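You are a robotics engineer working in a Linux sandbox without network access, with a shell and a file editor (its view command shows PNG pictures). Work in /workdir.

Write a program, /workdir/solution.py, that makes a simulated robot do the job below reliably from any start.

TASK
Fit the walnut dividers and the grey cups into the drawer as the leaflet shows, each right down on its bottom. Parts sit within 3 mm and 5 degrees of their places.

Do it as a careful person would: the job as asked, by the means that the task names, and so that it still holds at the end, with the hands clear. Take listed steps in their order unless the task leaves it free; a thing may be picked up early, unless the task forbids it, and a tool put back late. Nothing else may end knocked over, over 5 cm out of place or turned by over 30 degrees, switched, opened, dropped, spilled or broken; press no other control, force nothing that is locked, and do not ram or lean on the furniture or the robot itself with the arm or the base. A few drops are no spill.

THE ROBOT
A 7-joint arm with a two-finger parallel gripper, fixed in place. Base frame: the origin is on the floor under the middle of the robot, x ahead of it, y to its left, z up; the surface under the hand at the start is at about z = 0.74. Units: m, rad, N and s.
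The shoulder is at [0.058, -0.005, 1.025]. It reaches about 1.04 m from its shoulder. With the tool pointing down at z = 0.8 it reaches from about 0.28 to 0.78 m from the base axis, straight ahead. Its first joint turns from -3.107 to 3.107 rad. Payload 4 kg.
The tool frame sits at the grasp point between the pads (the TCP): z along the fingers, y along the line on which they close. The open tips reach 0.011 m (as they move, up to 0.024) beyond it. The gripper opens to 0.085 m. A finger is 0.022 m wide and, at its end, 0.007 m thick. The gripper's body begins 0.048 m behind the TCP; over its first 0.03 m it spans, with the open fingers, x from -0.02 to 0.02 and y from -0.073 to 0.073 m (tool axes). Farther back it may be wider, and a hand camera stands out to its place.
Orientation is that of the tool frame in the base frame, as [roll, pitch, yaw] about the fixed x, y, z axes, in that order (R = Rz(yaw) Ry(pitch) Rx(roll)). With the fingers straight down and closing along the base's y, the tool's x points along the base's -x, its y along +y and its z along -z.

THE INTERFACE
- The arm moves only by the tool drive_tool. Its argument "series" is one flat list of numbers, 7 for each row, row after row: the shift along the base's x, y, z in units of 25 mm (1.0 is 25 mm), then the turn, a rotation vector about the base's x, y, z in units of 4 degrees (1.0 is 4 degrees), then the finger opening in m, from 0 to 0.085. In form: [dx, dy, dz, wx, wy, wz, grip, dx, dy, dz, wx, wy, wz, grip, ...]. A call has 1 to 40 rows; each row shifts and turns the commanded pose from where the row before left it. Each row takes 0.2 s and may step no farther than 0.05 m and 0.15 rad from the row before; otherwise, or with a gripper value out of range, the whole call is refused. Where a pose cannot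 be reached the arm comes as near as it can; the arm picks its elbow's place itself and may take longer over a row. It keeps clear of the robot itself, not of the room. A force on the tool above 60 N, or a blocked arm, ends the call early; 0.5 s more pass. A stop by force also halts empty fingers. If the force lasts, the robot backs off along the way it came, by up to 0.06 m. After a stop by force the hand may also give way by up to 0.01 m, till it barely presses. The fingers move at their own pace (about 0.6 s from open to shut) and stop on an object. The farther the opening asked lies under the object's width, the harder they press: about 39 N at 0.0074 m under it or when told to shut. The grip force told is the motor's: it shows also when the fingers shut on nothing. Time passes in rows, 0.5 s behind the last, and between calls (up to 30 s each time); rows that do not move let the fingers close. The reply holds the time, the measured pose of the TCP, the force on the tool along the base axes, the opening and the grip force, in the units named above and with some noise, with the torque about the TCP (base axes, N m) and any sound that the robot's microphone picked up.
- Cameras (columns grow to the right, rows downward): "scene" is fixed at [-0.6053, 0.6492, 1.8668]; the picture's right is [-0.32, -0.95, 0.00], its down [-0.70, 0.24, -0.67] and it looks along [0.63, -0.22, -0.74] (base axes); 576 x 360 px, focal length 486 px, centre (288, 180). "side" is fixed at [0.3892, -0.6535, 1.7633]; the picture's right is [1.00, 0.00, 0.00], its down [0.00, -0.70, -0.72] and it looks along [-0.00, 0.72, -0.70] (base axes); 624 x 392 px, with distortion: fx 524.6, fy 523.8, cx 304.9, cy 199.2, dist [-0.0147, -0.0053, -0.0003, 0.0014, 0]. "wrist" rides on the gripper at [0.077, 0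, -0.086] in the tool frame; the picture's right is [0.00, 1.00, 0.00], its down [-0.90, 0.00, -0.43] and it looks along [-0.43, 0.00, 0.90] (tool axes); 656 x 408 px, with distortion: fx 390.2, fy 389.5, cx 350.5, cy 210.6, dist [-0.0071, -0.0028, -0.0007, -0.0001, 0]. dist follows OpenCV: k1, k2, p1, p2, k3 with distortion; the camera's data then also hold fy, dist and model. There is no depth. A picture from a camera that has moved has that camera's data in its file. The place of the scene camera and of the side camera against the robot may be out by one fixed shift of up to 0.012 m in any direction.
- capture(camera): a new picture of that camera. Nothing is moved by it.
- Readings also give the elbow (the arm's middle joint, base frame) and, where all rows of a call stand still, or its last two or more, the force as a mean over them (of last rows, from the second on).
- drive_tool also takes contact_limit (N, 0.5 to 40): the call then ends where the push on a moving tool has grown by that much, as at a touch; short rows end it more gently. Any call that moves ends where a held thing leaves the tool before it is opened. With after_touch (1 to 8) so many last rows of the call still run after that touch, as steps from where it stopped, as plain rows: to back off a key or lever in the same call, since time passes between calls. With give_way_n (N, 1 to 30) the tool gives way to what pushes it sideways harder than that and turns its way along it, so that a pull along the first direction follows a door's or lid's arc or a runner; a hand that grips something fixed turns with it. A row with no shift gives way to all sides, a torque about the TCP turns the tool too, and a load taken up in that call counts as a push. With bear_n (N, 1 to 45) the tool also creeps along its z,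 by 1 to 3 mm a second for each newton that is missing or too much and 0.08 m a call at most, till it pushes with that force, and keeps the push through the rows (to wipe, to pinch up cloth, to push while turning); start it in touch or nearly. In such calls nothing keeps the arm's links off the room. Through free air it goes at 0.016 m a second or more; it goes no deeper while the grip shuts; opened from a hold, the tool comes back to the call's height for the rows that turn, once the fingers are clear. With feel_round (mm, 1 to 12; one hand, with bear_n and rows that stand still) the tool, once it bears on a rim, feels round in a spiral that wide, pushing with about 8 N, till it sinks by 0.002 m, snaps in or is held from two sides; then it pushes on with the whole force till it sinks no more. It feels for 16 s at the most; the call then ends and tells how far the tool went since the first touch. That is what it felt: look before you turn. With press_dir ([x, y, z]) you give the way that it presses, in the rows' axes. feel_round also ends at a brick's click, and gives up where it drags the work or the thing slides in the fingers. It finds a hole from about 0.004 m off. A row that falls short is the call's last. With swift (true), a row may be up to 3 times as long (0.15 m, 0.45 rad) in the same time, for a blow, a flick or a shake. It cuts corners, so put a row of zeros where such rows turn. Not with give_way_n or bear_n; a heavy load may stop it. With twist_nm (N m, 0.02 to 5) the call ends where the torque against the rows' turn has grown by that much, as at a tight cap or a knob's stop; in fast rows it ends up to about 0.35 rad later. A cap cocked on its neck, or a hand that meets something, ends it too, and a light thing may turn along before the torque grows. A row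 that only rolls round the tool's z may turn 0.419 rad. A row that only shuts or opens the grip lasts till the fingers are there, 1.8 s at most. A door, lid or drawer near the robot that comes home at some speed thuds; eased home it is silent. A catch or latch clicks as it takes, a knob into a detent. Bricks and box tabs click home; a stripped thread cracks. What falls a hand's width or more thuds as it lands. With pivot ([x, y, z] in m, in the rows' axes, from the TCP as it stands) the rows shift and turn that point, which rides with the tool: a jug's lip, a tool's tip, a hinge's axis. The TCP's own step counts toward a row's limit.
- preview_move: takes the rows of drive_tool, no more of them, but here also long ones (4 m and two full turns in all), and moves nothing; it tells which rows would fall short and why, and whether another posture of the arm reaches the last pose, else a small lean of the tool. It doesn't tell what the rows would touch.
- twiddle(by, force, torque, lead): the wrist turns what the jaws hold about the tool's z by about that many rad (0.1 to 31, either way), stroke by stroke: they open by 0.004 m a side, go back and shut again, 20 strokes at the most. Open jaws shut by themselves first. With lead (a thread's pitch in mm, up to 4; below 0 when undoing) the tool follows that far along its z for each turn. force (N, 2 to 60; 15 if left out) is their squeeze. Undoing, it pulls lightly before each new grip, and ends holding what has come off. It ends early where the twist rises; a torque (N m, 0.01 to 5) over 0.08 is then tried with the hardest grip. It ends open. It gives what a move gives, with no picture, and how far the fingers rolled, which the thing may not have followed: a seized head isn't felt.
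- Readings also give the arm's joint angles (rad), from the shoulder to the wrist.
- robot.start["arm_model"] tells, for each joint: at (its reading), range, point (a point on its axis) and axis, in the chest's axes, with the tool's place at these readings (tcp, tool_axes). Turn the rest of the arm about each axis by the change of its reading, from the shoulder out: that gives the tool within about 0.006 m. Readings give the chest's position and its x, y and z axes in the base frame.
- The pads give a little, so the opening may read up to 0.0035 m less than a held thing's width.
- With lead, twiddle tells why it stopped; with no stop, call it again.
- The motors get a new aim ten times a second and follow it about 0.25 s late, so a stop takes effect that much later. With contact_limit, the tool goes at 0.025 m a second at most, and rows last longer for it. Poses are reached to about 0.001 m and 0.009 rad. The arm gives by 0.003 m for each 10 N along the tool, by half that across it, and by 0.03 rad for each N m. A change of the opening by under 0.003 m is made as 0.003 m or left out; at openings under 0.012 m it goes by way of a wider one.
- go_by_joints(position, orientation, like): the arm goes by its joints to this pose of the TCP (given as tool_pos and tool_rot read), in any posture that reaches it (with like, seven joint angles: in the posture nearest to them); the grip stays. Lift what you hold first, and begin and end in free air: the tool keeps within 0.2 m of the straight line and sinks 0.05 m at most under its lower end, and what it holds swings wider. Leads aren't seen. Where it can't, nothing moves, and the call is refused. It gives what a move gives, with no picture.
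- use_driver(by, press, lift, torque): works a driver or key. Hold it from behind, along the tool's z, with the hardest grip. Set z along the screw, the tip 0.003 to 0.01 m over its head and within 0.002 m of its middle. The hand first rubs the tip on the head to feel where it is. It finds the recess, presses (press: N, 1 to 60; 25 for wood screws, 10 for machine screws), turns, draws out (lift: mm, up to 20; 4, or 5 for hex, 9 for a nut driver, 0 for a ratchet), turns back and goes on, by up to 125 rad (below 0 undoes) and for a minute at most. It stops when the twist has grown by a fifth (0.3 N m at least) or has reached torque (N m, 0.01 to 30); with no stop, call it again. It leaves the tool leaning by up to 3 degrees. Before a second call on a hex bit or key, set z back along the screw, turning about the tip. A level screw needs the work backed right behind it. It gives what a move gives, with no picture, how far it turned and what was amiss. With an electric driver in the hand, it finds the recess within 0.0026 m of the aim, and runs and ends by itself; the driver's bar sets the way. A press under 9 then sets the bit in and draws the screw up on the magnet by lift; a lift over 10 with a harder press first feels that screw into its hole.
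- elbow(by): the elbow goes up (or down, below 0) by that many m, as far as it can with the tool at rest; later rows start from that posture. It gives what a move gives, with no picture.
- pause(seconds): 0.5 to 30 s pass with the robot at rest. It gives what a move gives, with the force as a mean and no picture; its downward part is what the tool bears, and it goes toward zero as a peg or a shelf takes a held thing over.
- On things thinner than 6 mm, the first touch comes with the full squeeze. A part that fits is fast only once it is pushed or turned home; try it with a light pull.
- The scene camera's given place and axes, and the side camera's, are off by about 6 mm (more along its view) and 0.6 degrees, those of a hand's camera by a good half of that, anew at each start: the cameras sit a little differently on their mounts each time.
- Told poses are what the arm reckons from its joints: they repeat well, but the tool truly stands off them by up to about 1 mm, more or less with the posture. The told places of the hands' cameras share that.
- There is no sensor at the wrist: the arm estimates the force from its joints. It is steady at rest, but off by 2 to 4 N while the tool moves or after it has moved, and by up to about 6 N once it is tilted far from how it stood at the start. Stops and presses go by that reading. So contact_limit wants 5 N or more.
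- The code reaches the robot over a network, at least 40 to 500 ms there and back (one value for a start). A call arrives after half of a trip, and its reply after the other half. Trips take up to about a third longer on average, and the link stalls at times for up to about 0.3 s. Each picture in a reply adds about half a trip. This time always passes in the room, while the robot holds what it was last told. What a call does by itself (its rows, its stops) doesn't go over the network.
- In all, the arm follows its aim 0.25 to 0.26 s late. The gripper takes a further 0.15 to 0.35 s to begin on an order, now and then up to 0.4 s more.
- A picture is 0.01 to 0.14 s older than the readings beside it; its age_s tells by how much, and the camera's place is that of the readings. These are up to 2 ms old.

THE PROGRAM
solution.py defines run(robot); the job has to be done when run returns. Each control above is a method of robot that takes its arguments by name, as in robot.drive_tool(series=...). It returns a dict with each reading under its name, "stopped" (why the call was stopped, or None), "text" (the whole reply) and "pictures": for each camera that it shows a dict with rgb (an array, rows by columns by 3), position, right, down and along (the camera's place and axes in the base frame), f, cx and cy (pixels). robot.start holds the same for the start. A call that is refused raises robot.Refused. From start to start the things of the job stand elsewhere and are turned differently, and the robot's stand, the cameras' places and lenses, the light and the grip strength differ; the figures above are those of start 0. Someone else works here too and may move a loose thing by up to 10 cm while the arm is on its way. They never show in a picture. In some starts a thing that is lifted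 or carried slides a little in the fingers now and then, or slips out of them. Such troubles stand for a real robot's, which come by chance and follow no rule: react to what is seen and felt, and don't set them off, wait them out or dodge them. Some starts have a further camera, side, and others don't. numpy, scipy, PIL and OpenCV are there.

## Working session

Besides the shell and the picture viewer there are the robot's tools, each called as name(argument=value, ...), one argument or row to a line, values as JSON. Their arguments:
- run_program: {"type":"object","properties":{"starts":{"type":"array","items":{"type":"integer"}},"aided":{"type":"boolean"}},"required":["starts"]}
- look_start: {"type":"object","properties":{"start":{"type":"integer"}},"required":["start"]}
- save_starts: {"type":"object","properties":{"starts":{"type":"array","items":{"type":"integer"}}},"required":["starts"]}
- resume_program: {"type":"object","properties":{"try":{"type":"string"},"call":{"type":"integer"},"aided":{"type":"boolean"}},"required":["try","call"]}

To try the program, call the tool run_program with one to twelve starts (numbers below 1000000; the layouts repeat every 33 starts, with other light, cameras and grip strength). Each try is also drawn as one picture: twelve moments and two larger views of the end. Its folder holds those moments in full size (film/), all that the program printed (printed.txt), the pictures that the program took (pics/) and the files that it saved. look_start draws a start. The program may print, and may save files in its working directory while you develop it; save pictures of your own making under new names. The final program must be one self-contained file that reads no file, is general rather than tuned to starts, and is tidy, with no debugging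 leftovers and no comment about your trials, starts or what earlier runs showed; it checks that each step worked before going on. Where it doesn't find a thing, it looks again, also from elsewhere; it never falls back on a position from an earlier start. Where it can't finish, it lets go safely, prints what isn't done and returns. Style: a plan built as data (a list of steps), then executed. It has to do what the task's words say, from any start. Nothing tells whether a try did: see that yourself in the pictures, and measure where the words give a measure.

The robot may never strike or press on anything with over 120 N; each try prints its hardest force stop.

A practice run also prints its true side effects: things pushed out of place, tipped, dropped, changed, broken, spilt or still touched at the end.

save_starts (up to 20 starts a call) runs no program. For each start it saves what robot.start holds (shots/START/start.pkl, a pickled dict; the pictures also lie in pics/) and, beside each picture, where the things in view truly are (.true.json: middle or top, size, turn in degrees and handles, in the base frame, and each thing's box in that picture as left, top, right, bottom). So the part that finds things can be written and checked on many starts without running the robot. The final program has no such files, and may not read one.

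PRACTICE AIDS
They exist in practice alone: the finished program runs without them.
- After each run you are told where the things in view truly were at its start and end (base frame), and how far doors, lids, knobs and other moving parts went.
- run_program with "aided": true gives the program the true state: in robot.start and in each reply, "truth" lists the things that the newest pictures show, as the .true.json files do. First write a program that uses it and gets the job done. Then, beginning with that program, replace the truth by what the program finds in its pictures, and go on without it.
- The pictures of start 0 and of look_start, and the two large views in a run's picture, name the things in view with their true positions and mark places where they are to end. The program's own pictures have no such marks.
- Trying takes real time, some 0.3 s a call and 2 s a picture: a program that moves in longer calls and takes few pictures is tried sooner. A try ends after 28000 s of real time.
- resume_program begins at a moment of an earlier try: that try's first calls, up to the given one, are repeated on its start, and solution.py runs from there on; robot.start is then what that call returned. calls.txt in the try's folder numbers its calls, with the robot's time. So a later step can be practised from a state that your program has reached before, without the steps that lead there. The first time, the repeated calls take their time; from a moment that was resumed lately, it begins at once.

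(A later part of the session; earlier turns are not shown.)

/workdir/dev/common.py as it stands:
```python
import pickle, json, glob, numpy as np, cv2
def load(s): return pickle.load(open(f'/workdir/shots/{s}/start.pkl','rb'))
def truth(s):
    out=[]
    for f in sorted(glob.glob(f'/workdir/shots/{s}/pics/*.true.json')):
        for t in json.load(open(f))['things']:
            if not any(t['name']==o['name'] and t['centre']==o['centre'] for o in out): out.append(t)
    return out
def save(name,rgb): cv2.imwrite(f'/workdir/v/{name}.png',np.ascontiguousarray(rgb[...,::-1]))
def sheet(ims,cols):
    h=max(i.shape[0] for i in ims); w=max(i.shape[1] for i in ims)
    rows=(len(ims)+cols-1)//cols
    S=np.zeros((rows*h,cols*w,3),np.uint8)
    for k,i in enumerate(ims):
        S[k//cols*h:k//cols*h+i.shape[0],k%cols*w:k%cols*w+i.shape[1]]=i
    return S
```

View /workdir/v/scenes1.png

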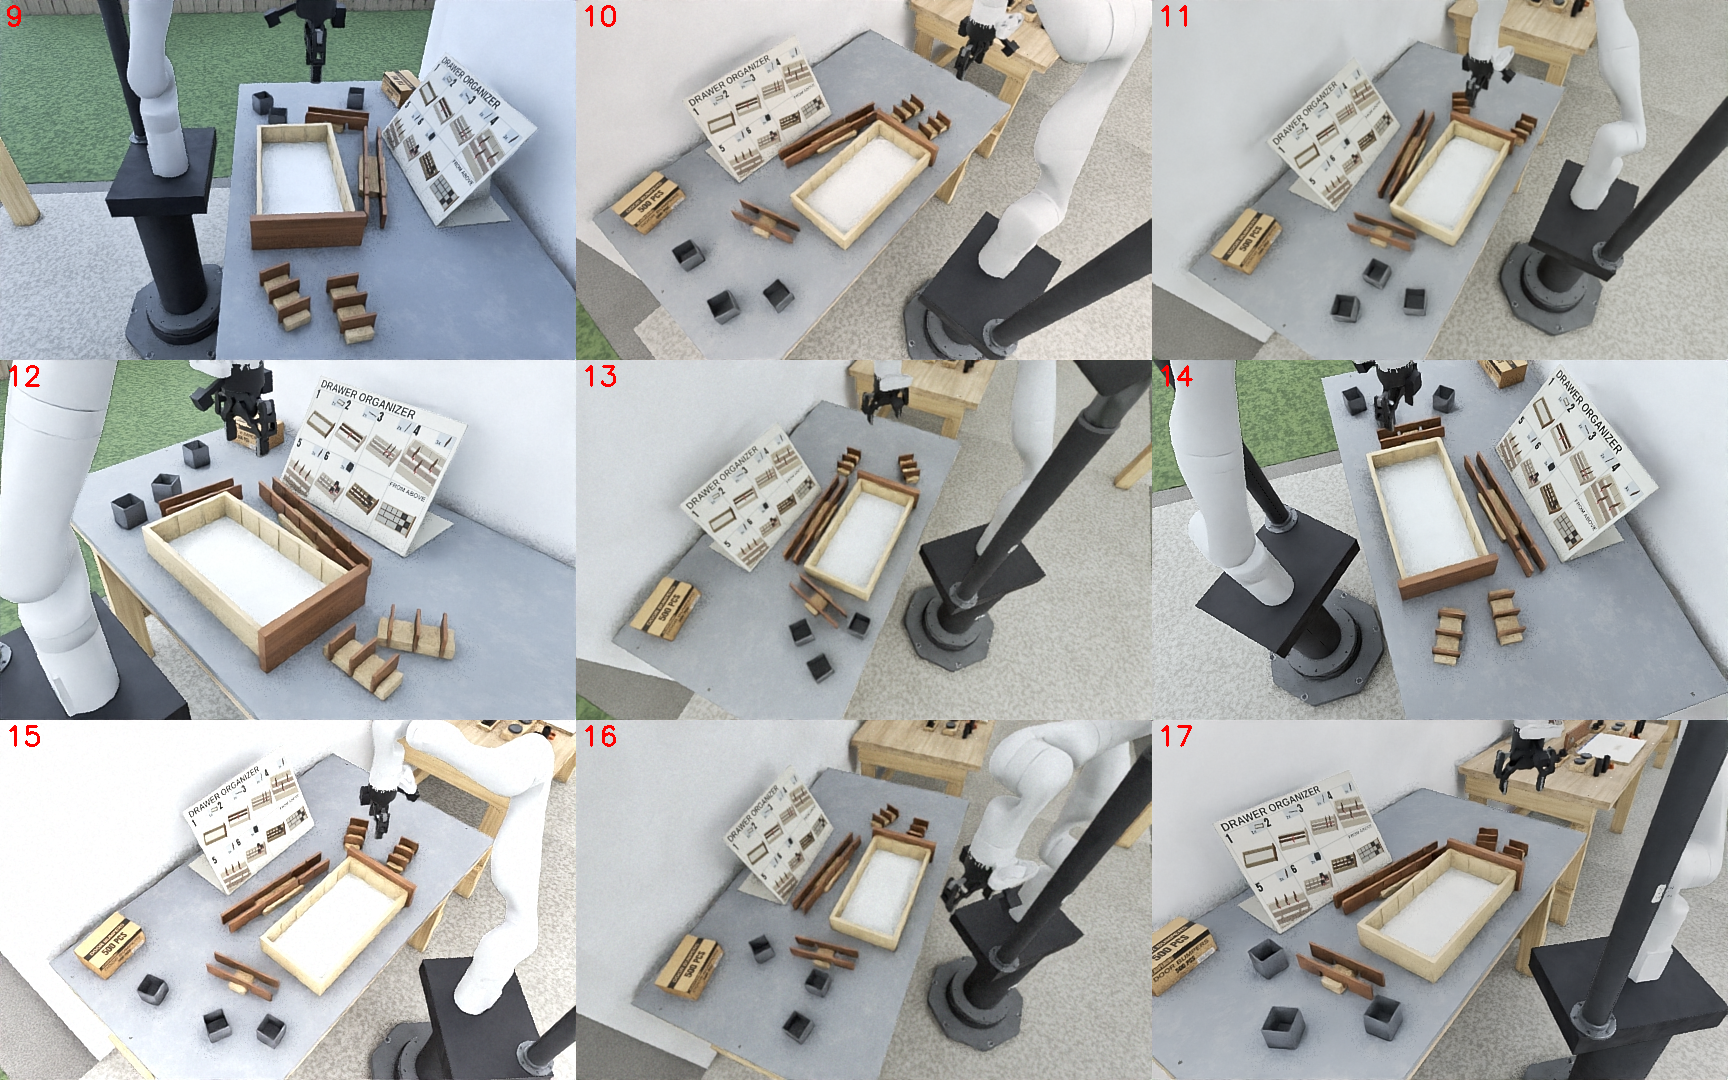

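View /workdir/v/scenes2.png

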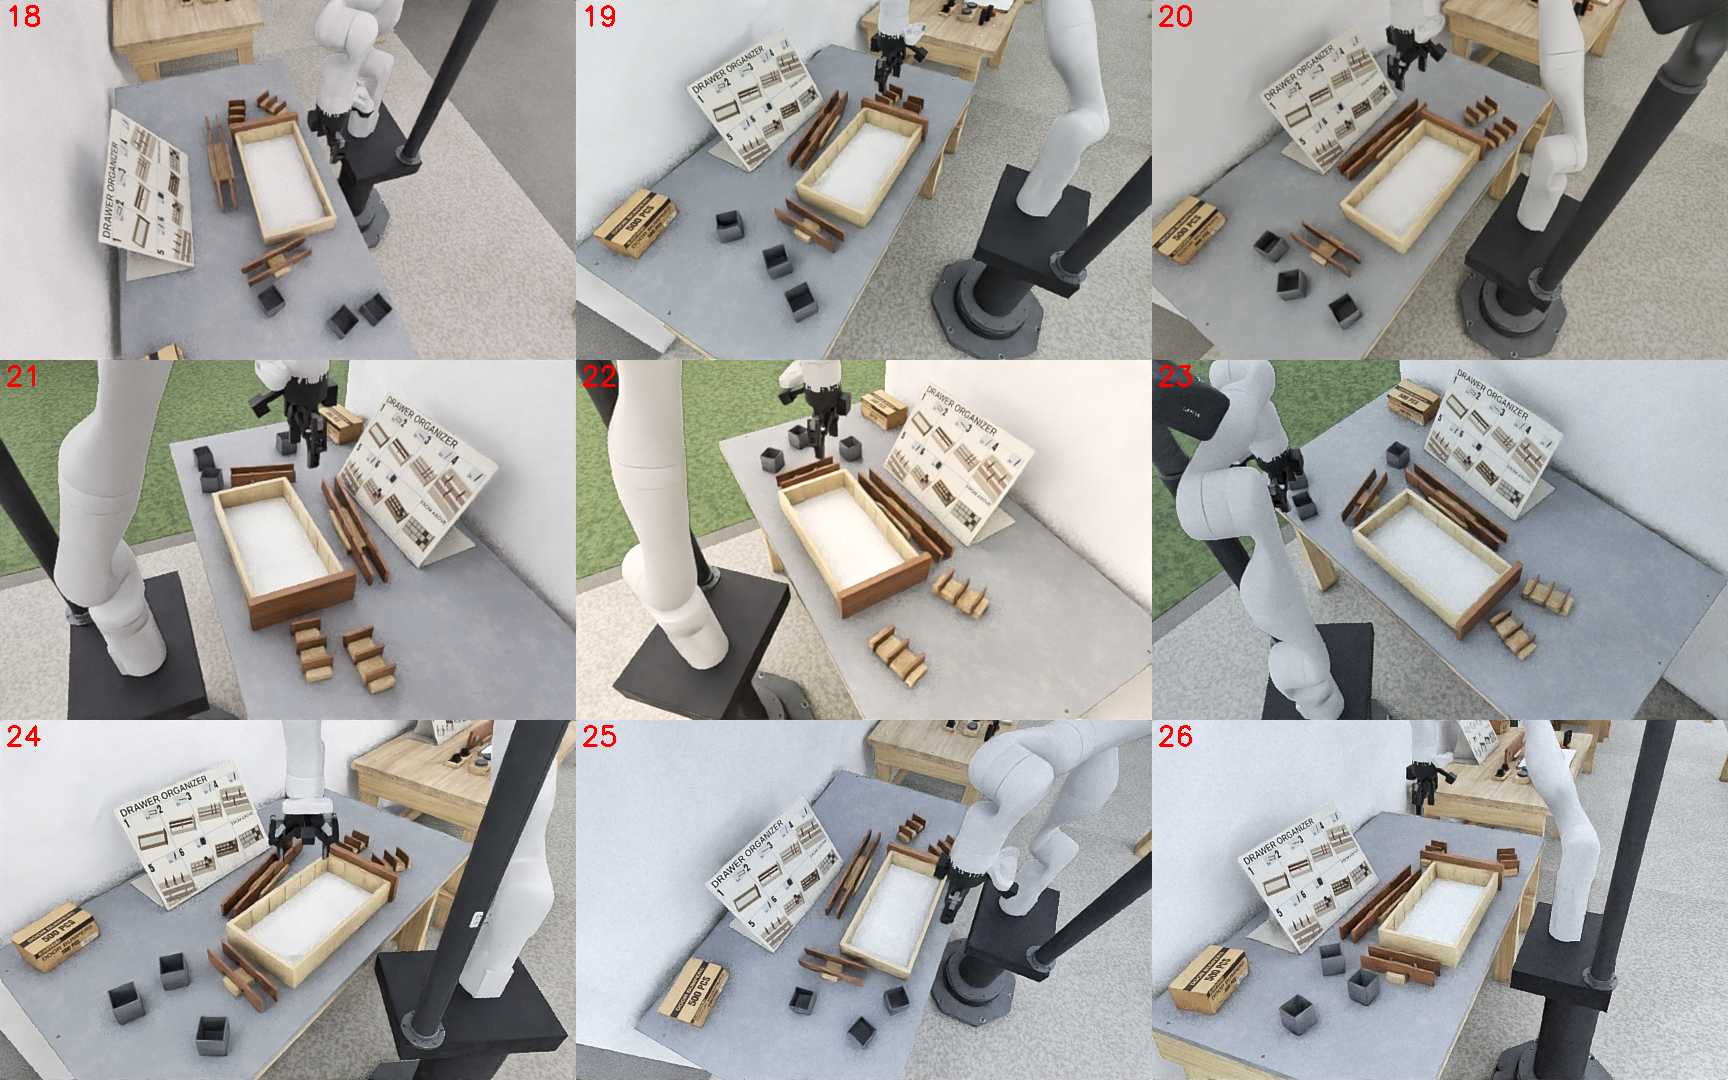

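View /workdir/v/scenes3.png

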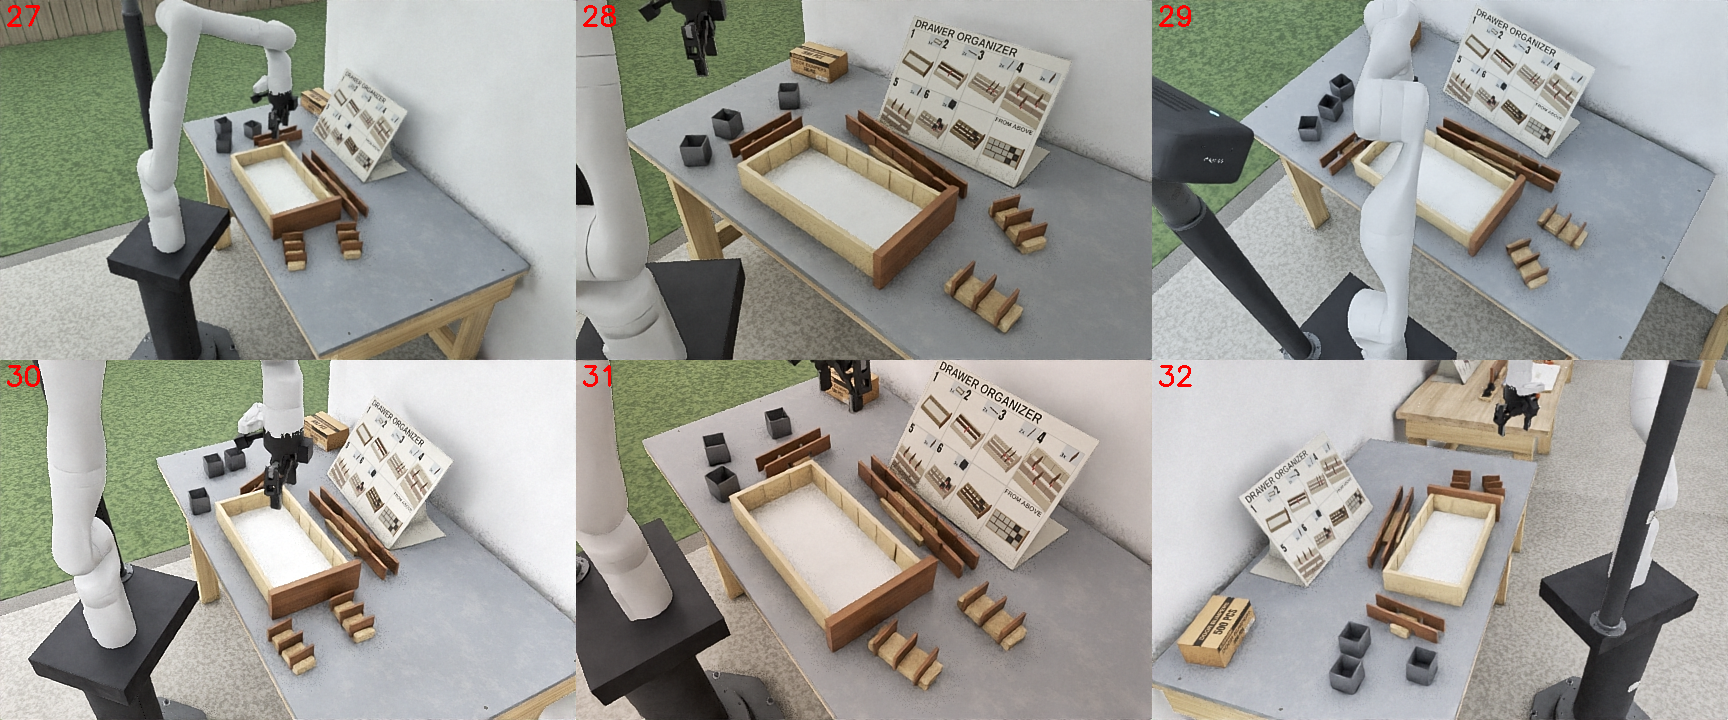

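```bash
cd /workdir/dev; python3 -c "
from common import *
np.set_printoptions(precision=3,suppress=True,linewidth=200)
for s in range(33):
    T=truth(s)
    d=[t for t in T if 'drawer' in t['name'] and 'groov' in t['name']]
    if not d: continue
    d=d[0]; a=np.radians(d['yaw']); R=np.array([[np.cos(a),np.sin(a)],[-np.sin(a),np.cos(a)]])
    o=''
    for t in T:
        if 'block' in t['name'] or t is d: continue
        p=R@(np.array(t['centre'][:2])-d['centre'][:2])
        o+=' %s(%d,%d,%d)'%(t['name'][:2],p[0]*1000,p[1]*1000,t['yaw']-d['yaw'])
    print(s,o, 'rmin/max %.2f %.2f'%(min(np.hypot(*t['centre'][:2]) for t in T),max(np.hypot(*t['centre'][:2]) for t in T if 'leaf' not in t['name'])))
"
python3 - <<'E'
import sys; sys.path.insert(0,'/workdir/dev')
from common import *
ims=[]
for s,box in [(3,(350,40,576,260)),(12,(270,0,500,210)),(28,(290,0,520,200)),(31,(300,0,540,220))]:
    im=load(s)['pictures']['scene']['rgb'][box[1]:box[3],box[0]:box[2]]
    ims.append(cv2.resize(im,None,fx=3,fy=3,interpolation=cv2.INTER_CUBIC))
save('leaf',sheet(ims,2))
E
```

```text
0  lo(6,193,7) lo(2,232,7) no(-341,-67,11) no(-299,-59,11) sh(270,-38,-11) sh(316,-47,-11) sh(359,-55,-11) sh(282,96,-23) sh(323,79,-23) sh(365,61,-23) sq(-436,-93,-58) sq(-474,67,-90) sq(-323,142,-33) rmin/max 0.47 0.71
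1  lo(-28,180,-3) lo(-26,220,-3) no(-334,123,-6) no(-292,120,-6) sh(291,-113,32) sh(329,-89,32) sh(367,-65,32) sh(312,120,-7) sh(357,115,-7) sh(402,109,-7) sq(-312,-121,158) sq(-454,50,56) sq(-479,195,159) rmin/max 0.44 0.80
2  lo(-59,184,-10) lo(-51,223,-10) no(-320,0,18) no(-280,11,18) sh(271,-89,-15) sh(313,-101,-15) sh(358,-112,-15) sh(269,189,9) sh(313,197,9) sh(358,205,9) sq(-534,-60,181) sq(-412,40,169) sq(-384,268,27) rmin/max 0.49 0.84
3  lo(-37,176,10) lo(-45,214,10) no(-304,2,-6) no(-262,-2,-6) sh(265,-98,39) sh(300,-70,39) sh(335,-41,39) sh(304,185,-18) sh(347,171,-18) sh(389,157,-18) sq(-386,-48,-2) sq(-383,36,-16) sq(-353,207,126) rmin/max 0.45 0.85
4  lo(-27,186,-5) lo(-24,226,-5) no(-303,60,-6) no(-262,55,-6) sh(293,-33,-8) sh(337,-41,-8) sh(382,-47,-8) sh(292,119,-35) sh(327,93,-35) sh(365,65,-35) sq(-295,-124,102) sq(-374,60,187) sq(-290,268,161) rmin/max 0.42 0.76
6  lo(110,178,-6) lo(114,217,-6) no(-306,-4,11) no(-265,4,11) sh(287,-36,33) sh(325,-12,33) sh(363,12,33) sh(301,105,-5) sh(347,101,-5) sh(392,96,-5) sq(-402,-122,-94) sq(-481,-30,223) sq(-494,134,154) rmin/max 0.47 0.77
7  lo(4,176,-1) lo(5,216,-1) no(-335,98,-15) no(-296,88,-15) sh(268,-89,14) sh(311,-78,14) sh(355,-67,14) sh(306,195,-26) sh(346,176,-26) sh(387,157,-26) sq(-345,-93,207) sq(-444,-14,194) sq(-453,220,179) rmin/max 0.42 0.83
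8  lo(7,170,-4) lo(10,210,-4) no(-326,119,27) no(-289,139,27) sh(268,6,-4) sh(313,3,-4) sh(358,0,-4) sh(264,162,-23) sh(306,144,-23) sh(347,126,-23) sq(-414,-67,59) sq(-472,36,174) sq(-538,157,90) rmin/max 0.47 0.78
9  lo(-28,182,-12) lo(-20,221,-12) no(-329,154,-16) no(-289,143,-16) sh(308,-75,22) sh(349,-59,22) sh(391,-42,22) sh(337,56,9) sh(381,63,9) sh(426,70,9) sq(-315,-44,261) sq(-432,-92,211) sq(-449,238,-15) rmin/max 0.43 0.74
10  lo(60,190,-12) lo(68,229,-12) no(-334,114,17) no(-293,126,17) sh(290,-24,-12) sh(333,-34,-12) sh(378,-43,-12) sh(294,93,-9) sh(338,86,-9) sh(383,79,-9) sq(-434,-73,87) sq(-546,10,254) sq(-525,197,259) rmin/max 0.52 0.91
11  lo(19,172,9) lo(11,212,9) no(-308,95,9) no(-267,100,9) sh(274,-118,-3) sh(318,-120,-3) sh(364,-123,-3) sh(282,120,30) sh(320,142,30) sh(360,164,30) sq(-418,-99,26) sq(-403,34,3) sq(-523,53,-68) rmin/max 0.37 0.85
12  lo(-28,184,-11) lo(-21,223,-11) no(-295,79,-6) no(-253,75,-6) sh(269,0,2) sh(314,1,2) sh(358,3,2) sh(301,92,34) sh(337,117,34) sh(375,142,34) sq(-353,-78,-82) sq(-499,205,90) sq(-383,42,-54) rmin/max 0.42 0.82
13  lo(-6,161,0) lo(-7,202,0) no(-306,31,-16) no(-267,19,-16) sh(334,-54,37) sh(370,-28,37) sh(406,0,37) sh(254,207,1) sh(299,209,1) sh(345,209,1) sq(-304,-125,179) sq(-455,-77,-121) sq(-393,19,141) rmin/max 0.47 0.72
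14  lo(57,184,6) lo(53,223,6) no(-309,41,0) no(-267,40,0) sh(295,-19,-27) sh(335,-40,-27) sh(376,-60,-27) sh(287,108,-6) sh(331,103,-6) sh(376,98,-6) sq(-393,-19,187) sq(-478,-98,-76) sq(-399,181,-132) rmin/max 0.47 0.79
15  lo(-41,189,-8) lo(-35,229,-8) no(-342,72,15) no(-302,83,15) sh(306,-1,9) sh(352,5,9) sh(395,12,9) sh(283,159,24) sh(324,177,24) sh(365,195,24) sq(-384,-86,190) sq(-467,27,155) sq(-512,229,199) rmin/max 0.47 0.92
17  lo(33,178,-10) lo(40,218,-10) no(-340,67,6) no(-299,72,6) sh(284,-40,2) sh(330,-38,2) sh(374,-36,2) sh(314,50,22) sh(356,67,22) sh(398,84,22) sq(-361,-86,11) sq(-485,57,209) sq(-384,231,-5) rmin/max 0.52 0.86
18  lo(126,161,-2) lo(127,202,-2) no(-300,86,12) no(-259,95,12) sh(304,-86,34) sh(340,-61,34) sh(378,-36,34) sh(288,90,-14) sh(331,79,-14) sh(376,67,-14) sq(-482,-122,200) sq(-380,137,20) sq(-485,-27,115) rmin/max 0.36 0.76
19  lo(77,196,9) lo(71,236,9) no(-311,21,-6) no(-269,16,-6) sh(271,-24,2) sh(316,-22,2) sh(361,-20,2) sh(303,92,-10) sh(347,84,-10) sh(392,76,-10) sq(-475,-84,238) sq(-419,26,141) sq(-396,204,136) rmin/max 0.57 0.91
20  lo(83,173,-3) lo(85,213,-3) no(-350,67,2) no(-308,68,2) sh(282,-110,-14) sh(326,-121,-14) sh(369,-132,-14) sh(340,1,-17) sh(384,-10,-17) sh(427,-24,-17) sq(-423,-91,70) sq(-450,67,224) sq(-407,194,97) dr(63,378,4) rmin/max 0.36 0.79
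21  lo(4,199,-7) lo(9,239,-7) no(-321,71,-14) no(-279,61,-14) sh(265,-16,-7) sh(310,-22,-7) sh(354,-28,-7) sh(326,76,-1) sh(371,75,-1) sh(416,74,-1) sq(-466,-90,186) sq(-331,-91,64) sq(-459,201,3) rmin/max 0.40 0.90
22  lo(-1,164,4) lo(-4,203,4) no(-310,13,3) no(-267,16,3) sh(317,-71,13) sh(362,-60,13) sh(405,-50,13) sh(260,142,22) sh(303,159,22) sh(345,175,22) sq(-415,-59,219) sq(-497,70,112) sq(-347,197,189) rmin/max 0.45 0.80
24  lo(38,193,13) lo(28,232,13) no(-300,-4,-6) no(-258,-8,-6) sh(294,-12,-26) sh(335,-31,-26) sh(375,-50,-26) sh(289,111,-1) sh(335,111,-1) sh(380,110,-1) sq(-425,-77,129) sq(-376,118,-33) sq(-497,123,-110) rmin/max 0.47 0.80
25  lo(83,181,2) lo(82,221,2) no(-296,104,6) no(-254,108,6) sh(287,-36,-34) sh(324,-61,-34) sh(362,-86,-34) sh(340,100,-18) sh(384,87,-18) sh(427,72,-18) sq(-290,-102,132) sq(-408,-48,253) sq(-400,137,9) rmin/max 0.37 0.81
26  lo(-32,165,-5) lo(-29,206,-5) no(-308,14,1) no(-266,15,1) sh(316,-120,23) sh(357,-102,23) sh(398,-83,23) sh(273,162,-3) sh(318,160,-3) sh(363,158,-3) sq(-391,64,83) sq(-525,159,254) sq(-330,190,-53) rmin/max 0.40 0.81
27  lo(57,159,0) lo(56,199,0) no(-333,127,5) no(-291,130,5) sh(261,-76,-19) sh(303,-91,-19) sh(346,-106,-19) sh(290,98,-20) sh(333,83,-20) sh(375,68,-20) sq(-366,-86,61) sq(-499,-44,190) sq(-419,58,22) rmin/max 0.45 0.70
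28  lo(-1,189,-11) lo(6,228,-11) no(-320,40,2) no(-277,41,2) sh(325,-21,-2) sh(371,-23,-2) sh(415,-25,-2) sh(289,205,-28) sh(329,183,-28) sh(369,162,-28) sq(-386,-115,-49) sq(-427,9,20) sq(-417,217,223) rmin/max 0.51 0.84
29  lo(86,166,4) lo(83,205,4) no(-301,-55,-5) no(-259,-59,-5) sh(301,-39,-28) sh(340,-60,-28) sh(380,-82,-28) sh(319,90,-2) sh(364,89,-2) sh(409,87,-2) sq(-431,-78,215) sq(-440,22,14) sq(-472,111,83) rmin/max 0.47 0.91
30  lo(26,190,1) lo(26,231,1) no(-320,84,26) no(-282,102,26) sh(270,-127,7) sh(316,-122,7) sh(360,-117,7) sh(255,48,0) sh(300,48,0) sh(345,48,0) sq(-296,-136,-4) sq(-470,-28,1) sq(-478,53,-84) rmin/max 0.45 0.77
31  lo(36,197,-4) lo(39,237,-4) no(-333,110,5) no(-291,114,5) sh(260,-36,13) sh(303,-26,13) sh(347,-15,13) sh(294,157,2) sh(339,158,2) sh(384,160,2) sq(-310,-90,101) sq(-449,-42,253) sq(-456,145,170) dr(70,381,1) rmin/max 0.38 0.76
32  lo(47,167,8) lo(41,207,8) no(-345,10,-10) no(-304,2,-10) sh(316,-84,24) sh(357,-66,24) sh(399,-48,24) sh(316,45,10) sh(361,53,10) sh(405,60,10) sq(-453,-82,177) sq(-526,70,178) sq(-428,97,-93) rmin/max 0.57 0.82
```

View /workdir/v/leaf.png

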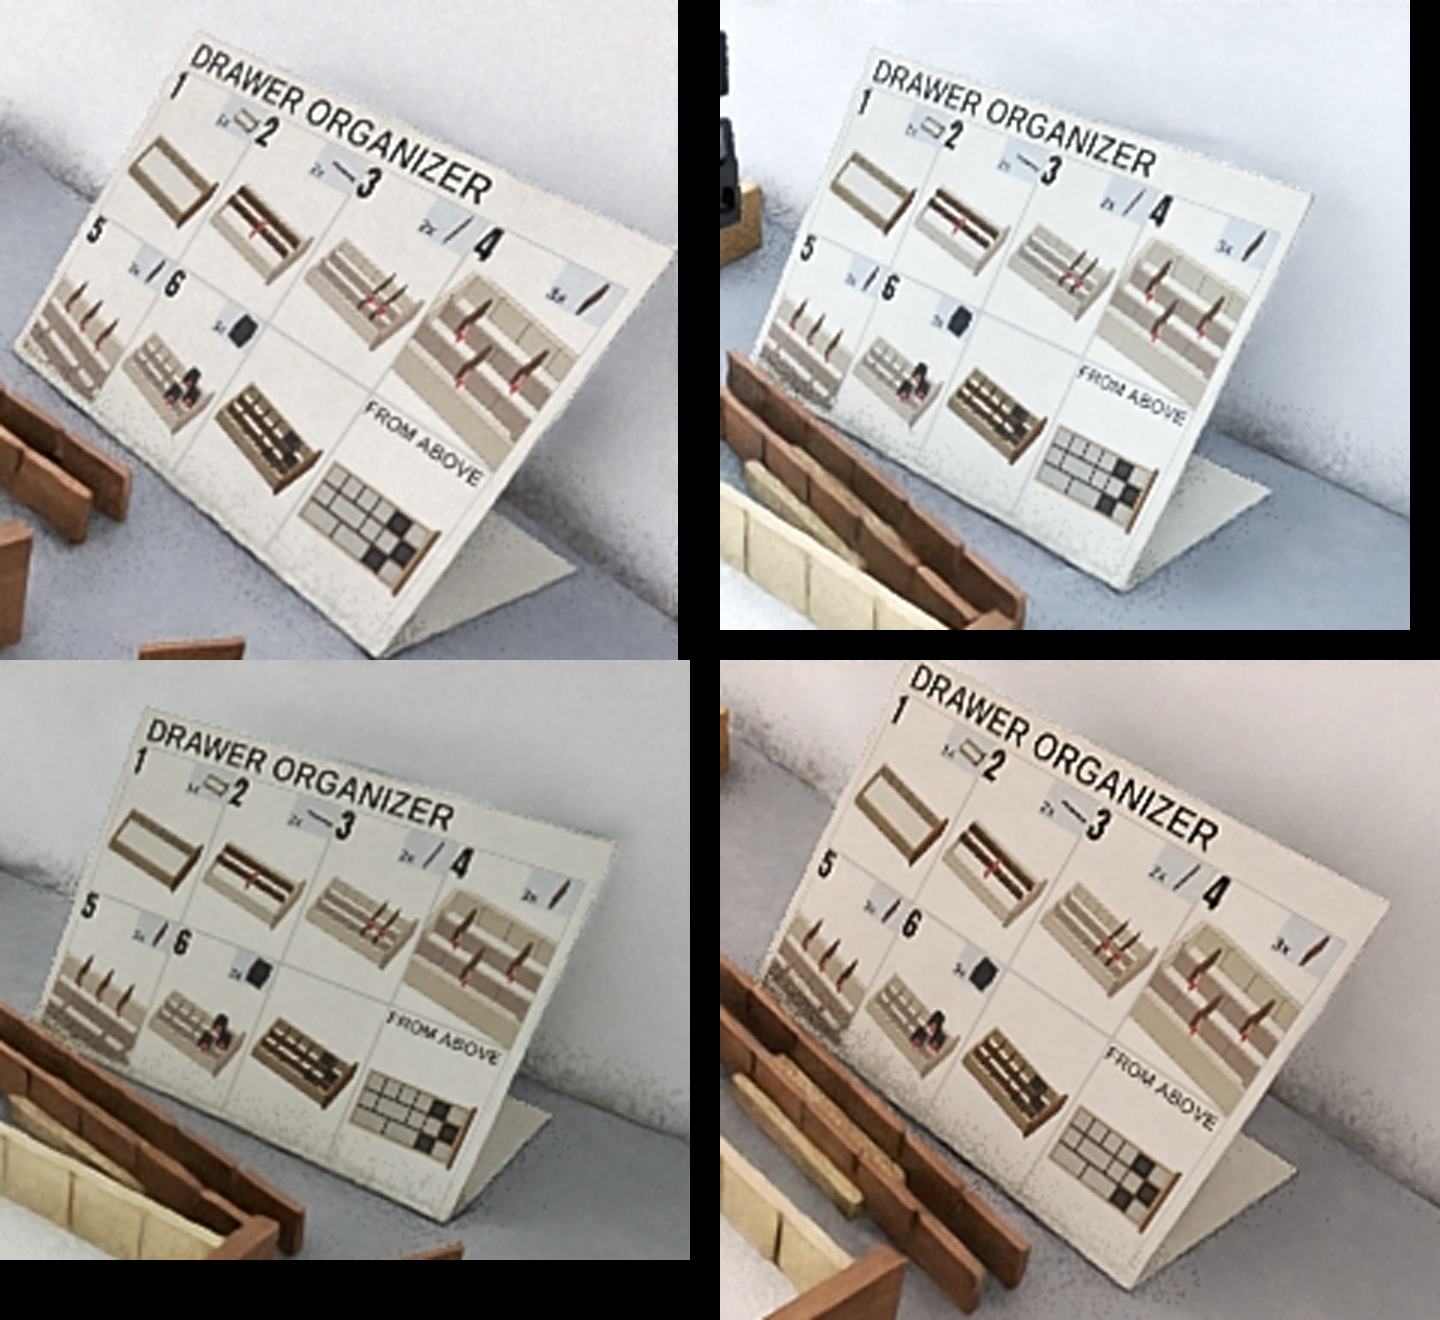

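```bash
cd /workdir; cat > dev/lib0.py <<'E'
import numpy as np, cv2, pickle
from scipy.spatial.transform import Rotation as Rot
np.set_printoptions(precision=4,suppress=True,linewidth=200)
R0=np.diag([-1.,1,-1])
def Rz(a): return Rot.from_rotvec([0,0,a]).as_matrix()
def down(yaw,tilt=0): return Rz(yaw)@Rot.from_rotvec([0,-tilt,0]).as_matrix()@R0
CAM=np.array([0.077,0,-0.086])
class Arm:
    def __init__(s,robot):
        s.r=robot; s.take(robot.start); s.p=s.pos.copy(); s.R=s.rot.copy(); s.g=0.085; s.pics=[]
    def take(s,rep):
        s.last=rep; s.pos=np.array(rep['tool_pos']); s.rot=Rot.from_euler('xyz',rep['tool_rot']).as_matrix()
        return rep
    def go(s,p,R=None,g=None,step=0.04,still=0,**kw):
        R=s.R if R is None else R; g=s.g if g is None else g
        d=np.array(p)-s.p; w=Rot.from_matrix(R@s.R.T).as_rotvec()
        n=int(max(1,np.ceil(np.linalg.norm(d)/step),np.ceil(np.linalg.norm(w)/0.14)))
        rows=[list(d/n/0.025)+list(np.degrees(w)/n/4)+[g]]*n+[[0]*6+[g]]*still
        for i in range(0,len(rows),40):
            rep=s.take(s.r.drive_tool(series=[float(x) for r in rows[i:i+40] for x in r],**kw))
        s.p=np.array(p,float); s.R=R; s.g=g
        print('go',s.p,'err',(s.pos-s.p)*1000,np.degrees(Rot.from_matrix(s.rot@R.T).as_rotvec()),rep['stopped'],rep['wrist_force'],rep['opening'],rep['t'],list(rep.get('pictures',{})))
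        return rep
    def snap(s,cam='wrist'):
        rep=s.take(s.r.capture(camera=cam)); s.pics.append(rep); return rep['pictures'][cam]
    def camat(s,P,R): s.go(np.array(P)-R@CAM,R,still=2)
E
cat dev/lib0.py > solution.py; cat >> solution.py <<'E'
def run(robot):
    a=Arm(robot)
    a.go([0.45,0.0,1.06],down(0))
    print(a.last['text'])
    for y in (0.09,-0.02,-0.13):
        a.camat([0.55,y,1.03],down(0,np.radians(30))); a.snap()
    a.camat([0.62,-0.15,0.95],down(0,np.radians(30))); a.snap()
    print(a.last['text'])
    a.go([0.45,0.0,1.06],down(0))
    a.camat([0.36,0.045,1.15],down(0,np.radians(-15))); a.snap()
    for y in (0.17,0.045,-0.08):
        a.camat([0.37,y,0.99],down(0)); a.snap()
    a.camat([0.415,0.10,0.99],down(np.pi/2)); a.snap()
    a.camat([0.415,0.0,0.99],down(0)); 
    a.camat([0.415,0.0,0.99],down(-np.pi/2)); a.snap()
    for y in (0.17,-0.03):
        a.camat([0.48,y,0.99],down(0)); a.snap()
    a.camat([0.47,0.2,0.99],down(np.pi/2)); a.snap()
    a.camat([0.22,0.34,0.97],down(0)); a.snap()
    a.camat([0.22,0.34,1.1],down(0));
    a.camat([0.38,-0.2,1.1],down(-np.pi/2));
    a.camat([0.38,-0.2,0.97],down(-np.pi/2)); a.snap()
    a.snap('scene')
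    pickle.dump(a.pics,open('pics.pkl','wb'))
E
```

```text
(no output)
```

run_program(
  starts=[4],
  aided=true,
)

```text
start 4: the program crashed; ended at 4 s after 3 calls; force stops 0; side effects: none; picture: runs/004_start4/film.png
truly, at the start (base frame, m): long divider middle [0.601, 0.073, 0.77], turned -95.0 degrees; long divider middle [0.641, 0.07, 0.77], turned -95.0 degrees; notched crossbar middle [0.475, 0.348, 0.77], turned -96.0 degrees; notched crossbar middle [0.47, 0.307, 0.77], turned -96.0 degrees; short divider middle [0.381, -0.248, 0.77], turned -98.0 degrees; short divider middle [0.374, -0.293, 0.77], turned -98.0 degrees; short divider middle [0.368, -0.337, 0.77], turned -98.0 degrees; short divider middle [0.534, -0.247, 0.77], turned -125.0 degrees; short divider middle [0.508, -0.283, 0.77], turned -125.0 degrees; short divider middle [0.481, -0.32, 0.77], turned -125.0 degrees; square cup middle [0.29, 0.34, 0.769], turned 12.0 degrees; square cup middle [0.475, 0.419, 0.769], turned 97.0 degrees; square cup middle [0.683, 0.335, 0.769], turned 71.0 degrees; grooved drawer middle [0.415, 0.045, 0.786], turned -90.0 degrees; wide slotted block middle [0.508, -0.283, 0.751], turned -125.0 degrees; wide slotted block middle [0.374, -0.293, 0.751], turned -98.0 degrees
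truly, at the end (base frame, m): long divider middle [0.601, 0.073, 0.77], turned -95.0 degrees; long divider middle [0.641, 0.07, 0.77], turned -95.0 degrees; notched crossbar middle [0.475, 0.348, 0.77], turned -96.0 degrees; notched crossbar middle [0.47, 0.307, 0.77], turned -96.0 degrees; short divider middle [0.381, -0.248, 0.77], turned -98.0 degrees; short divider middle [0.374, -0.293, 0.77], turned -98.0 degrees; short divider middle [0.368, -0.337, 0.77], turned -98.0 degrees; short divider middle [0.534, -0.247, 0.77], turned -125.0 degrees; short divider middle [0.508, -0.283, 0.77], turned -125.0 degrees; short divider middle [0.481, -0.32, 0.77], turned -125.0 degrees; square cup middle [0.29, 0.34, 0.769], turned 12.0 degrees; square cup middle [0.475, 0.419, 0.769], turned 97.0 degrees; square cup middle [0.683, 0.335, 0.769], turned 71.0 degrees; drawer leaflet middle [0.795, -0.014, 0.873], turned -93.0 degrees; long slotted block middle [0.621, 0.071, 0.751], turned -5.0 degrees; grooved drawer middle [0.415, 0.045, 0.786], turned -90.0 degrees
go [0.45 0.   1.06] err [-0.3  0.7  0. ] [-0.0912 -0.1146  0.0339] None [-0.7, -0.7, -0.9] 0.0853 1.4 []
t: 1.4
tool_pos: [0.4497, 0.0007, 1.06]
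tool_rot: [-3.14, 0.002, -3.141]
wrist_force: [-0.7, -0.7, -0.9]
torque: [0.07, -0.12, 0.14]
opening: 0.0853
grasp_force: 0.0
joint angles: [0.534, 0.216, 0.674, 1.609, -0.136, 1.363, -2.985]
elbow: [0.145, 0.0419, 1.435]
joints allow a turn about the tool's z of: [1.047, -6.283]
chest position: [-0.0, -0.0, 1.0249]
chest axes: [[1.0, 0.0, 0.0], [0.0, 1.0, 0.0], [0.0, 0.0, 1.0]]
go [0.6597 0.09   0.994 ] err [-0.584  -0.5     0.3782] [0.0789 0.2063 0.1367] None [-0.4, -1.0, 0.0] 0.0853 3.8 []
Traceback (most recent call last):
  File "solution.py", line 32, in run
    a.camat([0.55,y,1.03],down(0,np.radians(30))); a.snap()
                                                   ~~~~~~^^
  File "solution.py", line 25, in snap
    rep=s.take(s.r.capture(camera=cam)); s.pics.append(rep); return rep['pictures'][cam]
  File "solution.py", line 12, in take
    s.last=rep; s.pos=np.array(rep['tool_pos']); s.rot=Rot.from_euler('xyz',rep['tool_rot']).as_matrix()
                               ~~~^^^^^^^^^^^^
KeyError: 'tool_pos'
```

```bash
cd /workdir; python3 - <<'E'
for f in ('dev/lib0.py','solution.py'):
    s=open(f).read()
    s=s.replace("rep=s.take(s.r.capture(camera=cam)); s.pics.append(rep);","rep=s.r.capture(camera=cam); rep['pose']=(s.pos,s.rot); s.pics.append(rep);")
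    open(f,'w').write(s)
E
echo "    print({k:v for k,v in a.pics[-1].items() if k!='pictures'})" >> solution.py
```

```text
(no output)
```

run_program(
  starts=[4],
  aided=true,
)

```text
start 4: the program ran to its end; ended at 59 s after 36 calls; force stops 0; side effects: none; picture: runs/005_start4/film.png
truly, at the start (base frame, m): long divider middle [0.601, 0.073, 0.77], turned -95.0 degrees; long divider middle [0.641, 0.07, 0.77], turned -95.0 degrees; notched crossbar middle [0.475, 0.348, 0.77], turned -96.0 degrees; notched crossbar middle [0.47, 0.307, 0.77], turned -96.0 degrees; short divider middle [0.381, -0.248, 0.77], turned -98.0 degrees; short divider middle [0.374, -0.293, 0.77], turned -98.0 degrees; short divider middle [0.368, -0.337, 0.77], turned -98.0 degrees; short divider middle [0.534, -0.247, 0.77], turned -125.0 degrees; short divider middle [0.508, -0.283, 0.77], turned -125.0 degrees; short divider middle [0.481, -0.32, 0.77], turned -125.0 degrees; square cup middle [0.29, 0.34, 0.769], turned 12.0 degrees; square cup middle [0.475, 0.419, 0.769], turned 97.0 degrees; square cup middle [0.683, 0.335, 0.769], turned 71.0 degrees; grooved drawer middle [0.415, 0.045, 0.786], turned -90.0 degrees; wide slotted block middle [0.508, -0.283, 0.751], turned -125.0 degrees; wide slotted block middle [0.374, -0.293, 0.751], turned -98.0 degrees
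truly, at the end (base frame, m): long divider middle [0.601, 0.073, 0.77], turned -95.0 degrees; long divider middle [0.641, 0.07, 0.77], turned -95.0 degrees; notched crossbar middle [0.475, 0.348, 0.77], turned -96.0 degrees; notched crossbar middle [0.47, 0.307, 0.77], turned -96.0 degrees; short divider middle [0.381, -0.248, 0.77], turned -98.0 degrees; short divider middle [0.374, -0.293, 0.77], turned -98.0 degrees; short divider middle [0.368, -0.337, 0.77], turned -98.0 degrees; short divider middle [0.534, -0.247, 0.77], turned -125.0 degrees; short divider middle [0.508, -0.283, 0.77], turned -125.0 degrees; short divider middle [0.481, -0.32, 0.77], turned -125.0 degrees; square cup middle [0.29, 0.34, 0.769], turned 12.0 degrees; square cup middle [0.475, 0.419, 0.769], turned 97.0 degrees; square cup middle [0.683, 0.335, 0.769], turned 71.0 degrees; wide slotted block middle [0.374, -0.293, 0.751], turned -98.0 degrees; wide slotted block middle [0.508, -0.283, 0.751], turned -125.0 degrees; grooved drawer middle [0.415, 0.045, 0.786], turned -90.0 degrees
': '', 'truth': [{'name': 'long divider', 'centre': [0.601, 0.073, 0.77], 'size': [0.395, 0.009, 0.044], 'yaw': -95.0, 'tilt': 0, 'foot_top_z': [0.748, 0.792]}, {'name': 'long divider', 'centre': [0.641, 0.07, 0.77], 'size': [0.395, 0.009, 0.044], 'yaw': -95.0, 'tilt': 0, 'foot_top_z': [0.748, 0.792]}, {'name': 'notched crossbar', 'centre': [0.475, 0.348, 0.77], 'size': [0.006, 0.202, 0.044], 'yaw': -96.0, 'tilt': 0, 'foot_top_z': [0.748, 0.792]}, {'name': 'notched crossbar', 'centre': [0.47, 0.307, 0.77], 'size': [0.006, 0.202, 0.044], 'yaw': -96.0, 'tilt': 0, 'foot_top_z': [0.748, 0.792]}, {'name': 'short divider', 'centre': [0.381, -0.248, 0.77], 'size': [0.006, 0.065, 0.044], 'yaw': -98.0, 'tilt':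 0, 'foot_top_z': [0.748, 0.792]}, {'name': 'short divider', 'centre': [0.374, -0.293, 0.77], 'size': [0.006, 0.065, 0.044], 'yaw': -98.0, 'tilt': 0, 'foot_top_z': [0.748, 0.792]}, {'name': 'short divider', 'centre': [0.368, -0.337, 0.77], 'size': [0.006, 0.065, 0.044], 'yaw': -98.0, 'tilt': 0, 'foot_top_z': [0.748, 0.792]}, {'name': 'short divider', 'centre': [0.534, -0.247, 0.77], 'size': [0.006, 0.065, 0.044], 'yaw': -125.0, 'tilt': 0, 'foot_top_z': [0.748, 0.792]}, {'name': 'short divider', 'centre': [0.508, -0.283, 0.77], 'size': [0.006, 0.065, 0.044], 'yaw': -125.0, 'tilt': 0, 'foot_top_z': [0.748, 0.792]}, {'name': 'short divider', 'centre': [0.481, -0.32, 0.77], 'size': [0.006, 0.065, 0.044], 'yaw': -125.0, 'tilt': 0, 'foot_top_z': [0.748, 0.792]}, {'name': 'square cup', 'centre': [0.29, 0.34, 0.769], 'size': [0.057, 0.057, 0.058], 'yaw': 12.0, 'tilt': 0, 'foot_top_z': [0.74, 0.798]}, {'name': 'square cup', 'centre': [0.475, 0.419, 0.769], 'size': [0.057, 0.057, 0.058], 'yaw': 97.0, 'tilt': 0, 'foot_top_z': [0.74, 0.798]}, {'name': 'square cup', 'centre': [0.683, 0.335, 0.769], 'size': [0.057, 0.057, 0.058], 'yaw': 71.0, 'tilt': 0, 'foot_top_z': [0.74, 0.798]}, {'name': 'wide slotted block', 'centre': [0.374, -0.293, 0.751], 'size': [0.13, 0.05, 0.022], 'yaw': -98.0, 'tilt': 0, 'foot_top_z': [0.74, 0.762]}, {'name': 'wide slotted block', 'centre': [0.508, -0.283, 0.751], 'size': [0.13, 0.05, 0.022], 'yaw': -125.0, 'tilt': 0, 'foot_top_z': [0.74, 0.762]}, {'name': 'grooved drawer', 'centre': [0.415, 0.045, 0.786], 'size': [0.433, 0.248, 0.092], 'yaw': -90.0, 'tilt': 0, 'foot_top_z': [0.74, 0.832]}], 'pose': (array([ 0.3801, -0.2768,  0.8826]), array([[-0.0382,  0.9993,  0.0016],
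       [ 0.9993,  0.0382, -0.0009],
       [-0.001 ,  0.0016, -1.    ]]))}
```

```bash
cd /workdir/runs/005_start4; ls . pics; cut -c1-220 printed.txt | head -60; cat calls.txt | head -5 | cut -c1-300; cd /workdir/dev; python3 -c "
from common import *
P=pickle.load(open('/workdir/runs/005_start4/pics.pkl','rb'))
ims=[list(p['pictures'].values())[0]['rgb'] for p in P]
save('a',sheet([cv2.resize(i,None,fx=1.4,fy=1.4,interpolation=cv2.INTER_CUBIC) for i in ims[:4]],2))
save('b',sheet([cv2.resize(i,None,fx=1.4,fy=1.4,interpolation=cv2.INTER_CUBIC) for i in ims[4:10]],2))
save('c',sheet([cv2.resize(i,None,fx=1.4,fy=1.4,interpolation=cv2.INTER_CUBIC) for i in ims[10:]],2))
"
```

```text
.:
calls.txt
film
film.png
pics
pics.pkl
printed.txt
solution.py

pics:
000_scene.json
000_scene.png
000_side.json
000_side.png
000_wrist.json
000_wrist.png
003_wrist.json
003_wrist.png
006_wrist.json
006_wrist.png
008_wrist.json
008_wrist.png
010_wrist.json
010_wrist.png
014_wrist.json
014_wrist.png
016_wrist.json
016_wrist.png
019_wrist.json
019_wrist.png
021_wrist.json
021_wrist.png
024_wrist.json
024_wrist.png
028_wrist.json
028_wrist.png
030_wrist.json
030_wrist.png
033_wrist.json
033_wrist.png
035_wrist.json
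035_wrist.png
038_wrist.json
038_wrist.png
043_wrist.json
043_wrist.png
044_scene.json
044_scene.png
go [0.45 0.   1.06] err [-0.3  0.1  0.1] [-0.0912 -0.1146  0.0339] None [-0.4, -0.7, -1.4] 0.0853 1.4 []
t: 1.4
tool_pos: [0.4497, 0.0001, 1.0601]
tool_rot: [-3.14, 0.002, -3.141]
wrist_force: [-0.4, -0.7, -1.4]
torque: [0.1, -0.08, 0.12]
opening: 0.0853
grasp_force: 0.0
joint angles: [0.534, 0.216, 0.674, 1.609, -0.136, 1.363, -2.985]
elbow: [0.145, 0.0419, 1.435]
joints allow a turn about the tool's z of: [1.047, -6.283]
chest position: [-0.0, -0.0, 1.0249]
chest axes: [[1.0, 0.0001, 0.0], [-0.0001, 1.0, 0.0], [0.0, 0.0, 1.0]]
go [0.6597 0.09   0.994 ] err [-0.384  -0.2     0.0782] [0.0791 0.2062 0.0688] None [-0.3, -0.8, 0.0] 0.0853 3.8 []
go [ 0.6597 -0.02    0.994 ] err [-0.484   0.1     0.1782] [0.0791 0.2062 0.0688] None [-0.9, 0.4, 0.0] 0.0853 6.1 []
go [ 0.6597 -0.13    0.994 ] err [-0.284  -0.1    -0.0218] [0.0791 0.2062 0.0688] None [-0.3, 1.8, -0.5] 0.0853 8.3 []
go [ 0.7297 -0.15    0.914 ] err [-0.484  -0.4     0.1782] [0.0791 0.2062 0.0688] None [-0.3, 1.2, 1.4] 0.0853 10.5 []
t: 10.5
tool_pos: [0.7292, -0.1504, 0.9142]
tool_rot: [3.14, 0.52, 3.142]
wrist_force: [-0.3, 1.2, 1.4]
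mean force: [-0.07, 0.92, 1.18]
torque: [-0.02, 0.27, 0.01]
opening: 0.0853
grasp_force: 0.1
joint angles: [0.031, 0.74, 0.564, 1.445, -0.887, 0.696, -2.224]
elbow: [0.3461, 0.003, 1.3332]
joints allow a turn about the tool's z of: [0.873, -6.283]
chest position: [-0.0, -0.0, 1.0249]
chest axes: [[1.0, 0.0, 0.0], [0.0, 1.0, 0.0], [0.0, 0.0, 1.0]]
go [0.45 0.   1.06] err [-1.5  0.1 -0.3] [ 0.0908 -0.5157 -0.0908] None [1.0, 0.6, -1.1] 0.0853 13.6 []
go [0.4121 0.045  1.047 ] err [-1.0179  0.3    -0.6013] [-0.088   0.1262 -0.1248] None [1.0, -0.7, 0.0] 0.0853 15.1 []
go [0.447 0.17  0.904] err [-0.5  0.3 -0.9] [ 0.0339 -0.1146 -0.0912] None [-1.1, -0.2, 0.2] 0.0853 17.8 []
go [0.447 0.045 0.904] err [-0.8  0.2 -0.6] [ 0.0339 -0.1146 -0.0912] None [-0.4, 0.7, 0.4] 0.0853 20.2 []
go [ 0.447 -0.08   0.904] err [-0.5 -0.1 -0.2] [ 0.0339 -0.1146 -0.0912] None [-0.4, 2.0, -0.3] 0.0853 22.6 []
go [0.415 0.177 0.904] err [-1.4  0.7 -0.4] [ 0.      0.0913 -0.0117] None [0.8, -0.7, 0.2] 0.0853 26.8 []
go [0.492 0.    0.904] err [-1.3 -0.9 -0.1] [0.0913 0.0003 0.3204] None [-0.4, 2.8, 0.2] 0.0853 30.9 []
go [ 0.415 -0.077  0.904] err [-0.8  0.8 -0.1] [ 0.1199 -0.3185  1.9021] None [1.3, 1.6, -0.2] 0.0853 34.5 []
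go [0.557 0.17  0.904] err [-0.8  1.9 -1. ] [0.0912 0.0017 2.0966] None [-0.7, -1.0, 0.1] 0.0853 38.5 []
go [ 0.557 -0.03   0.904] err [-0.7  0.7 -0.5] [0.0912 0.0016 2.0393] None [0.2, 2.1, 1.0] 0.0853 41.1 []
go [0.47  0.277 0.904] err [ 0.1  1.4 -0.3] [-0.0066  0.3777  1.9937] None [1.5, -1.0, 0.4] 0.0853 45.2 []
go [0.297 0.34  0.884] err [ 0.5  0.4 -0.9] [ 0.0935 -0.1128  2.2686] None [0.6, 0.0, 0.5] 0.0853 49.2 []
go [0.297 0.34  1.014] err [-0.2  0.4 -0.4] [ 0.2076 -0.1113  1.8103] None [0.5, 0.5, -1.8] 0.0853 51.6 []
go [ 0.38  -0.277  1.014] err [-0.4 -0.3 -1.4] [ 0.0017 -0.0912  2.0743] None [0.1, 1.4, 0.6] 0.0853 56.0 []
go [ 0.38  -0.277  0.884] err [ 0.1  0.2 -1.4] [-0.0555 -0.0923  2.189 ] None [0.0, 1.4, 0.1] 0.0853 58.0 []
{'stopped': None, 'text': 'taken', 'taken': '', 'truth': [{'name': 'long divider', 'centre': [0.601, 0.073, 0.77], 'size': [0.395, 0.009, 0.044], 'yaw': -95.0, 'tilt': 0, 'foot_top_z': [0.748, 0.792]}, {'name': 'long div
       [ 0.9993,  0.0382, -0.0009],
       [-0.001 ,  0.0016, -1.    ]]))}
1 1.4 s drive_tool
2 3.8 s drive_tool
3 4.1 s capture
4 6.1 s drive_tool
5 6.4 s capture
```

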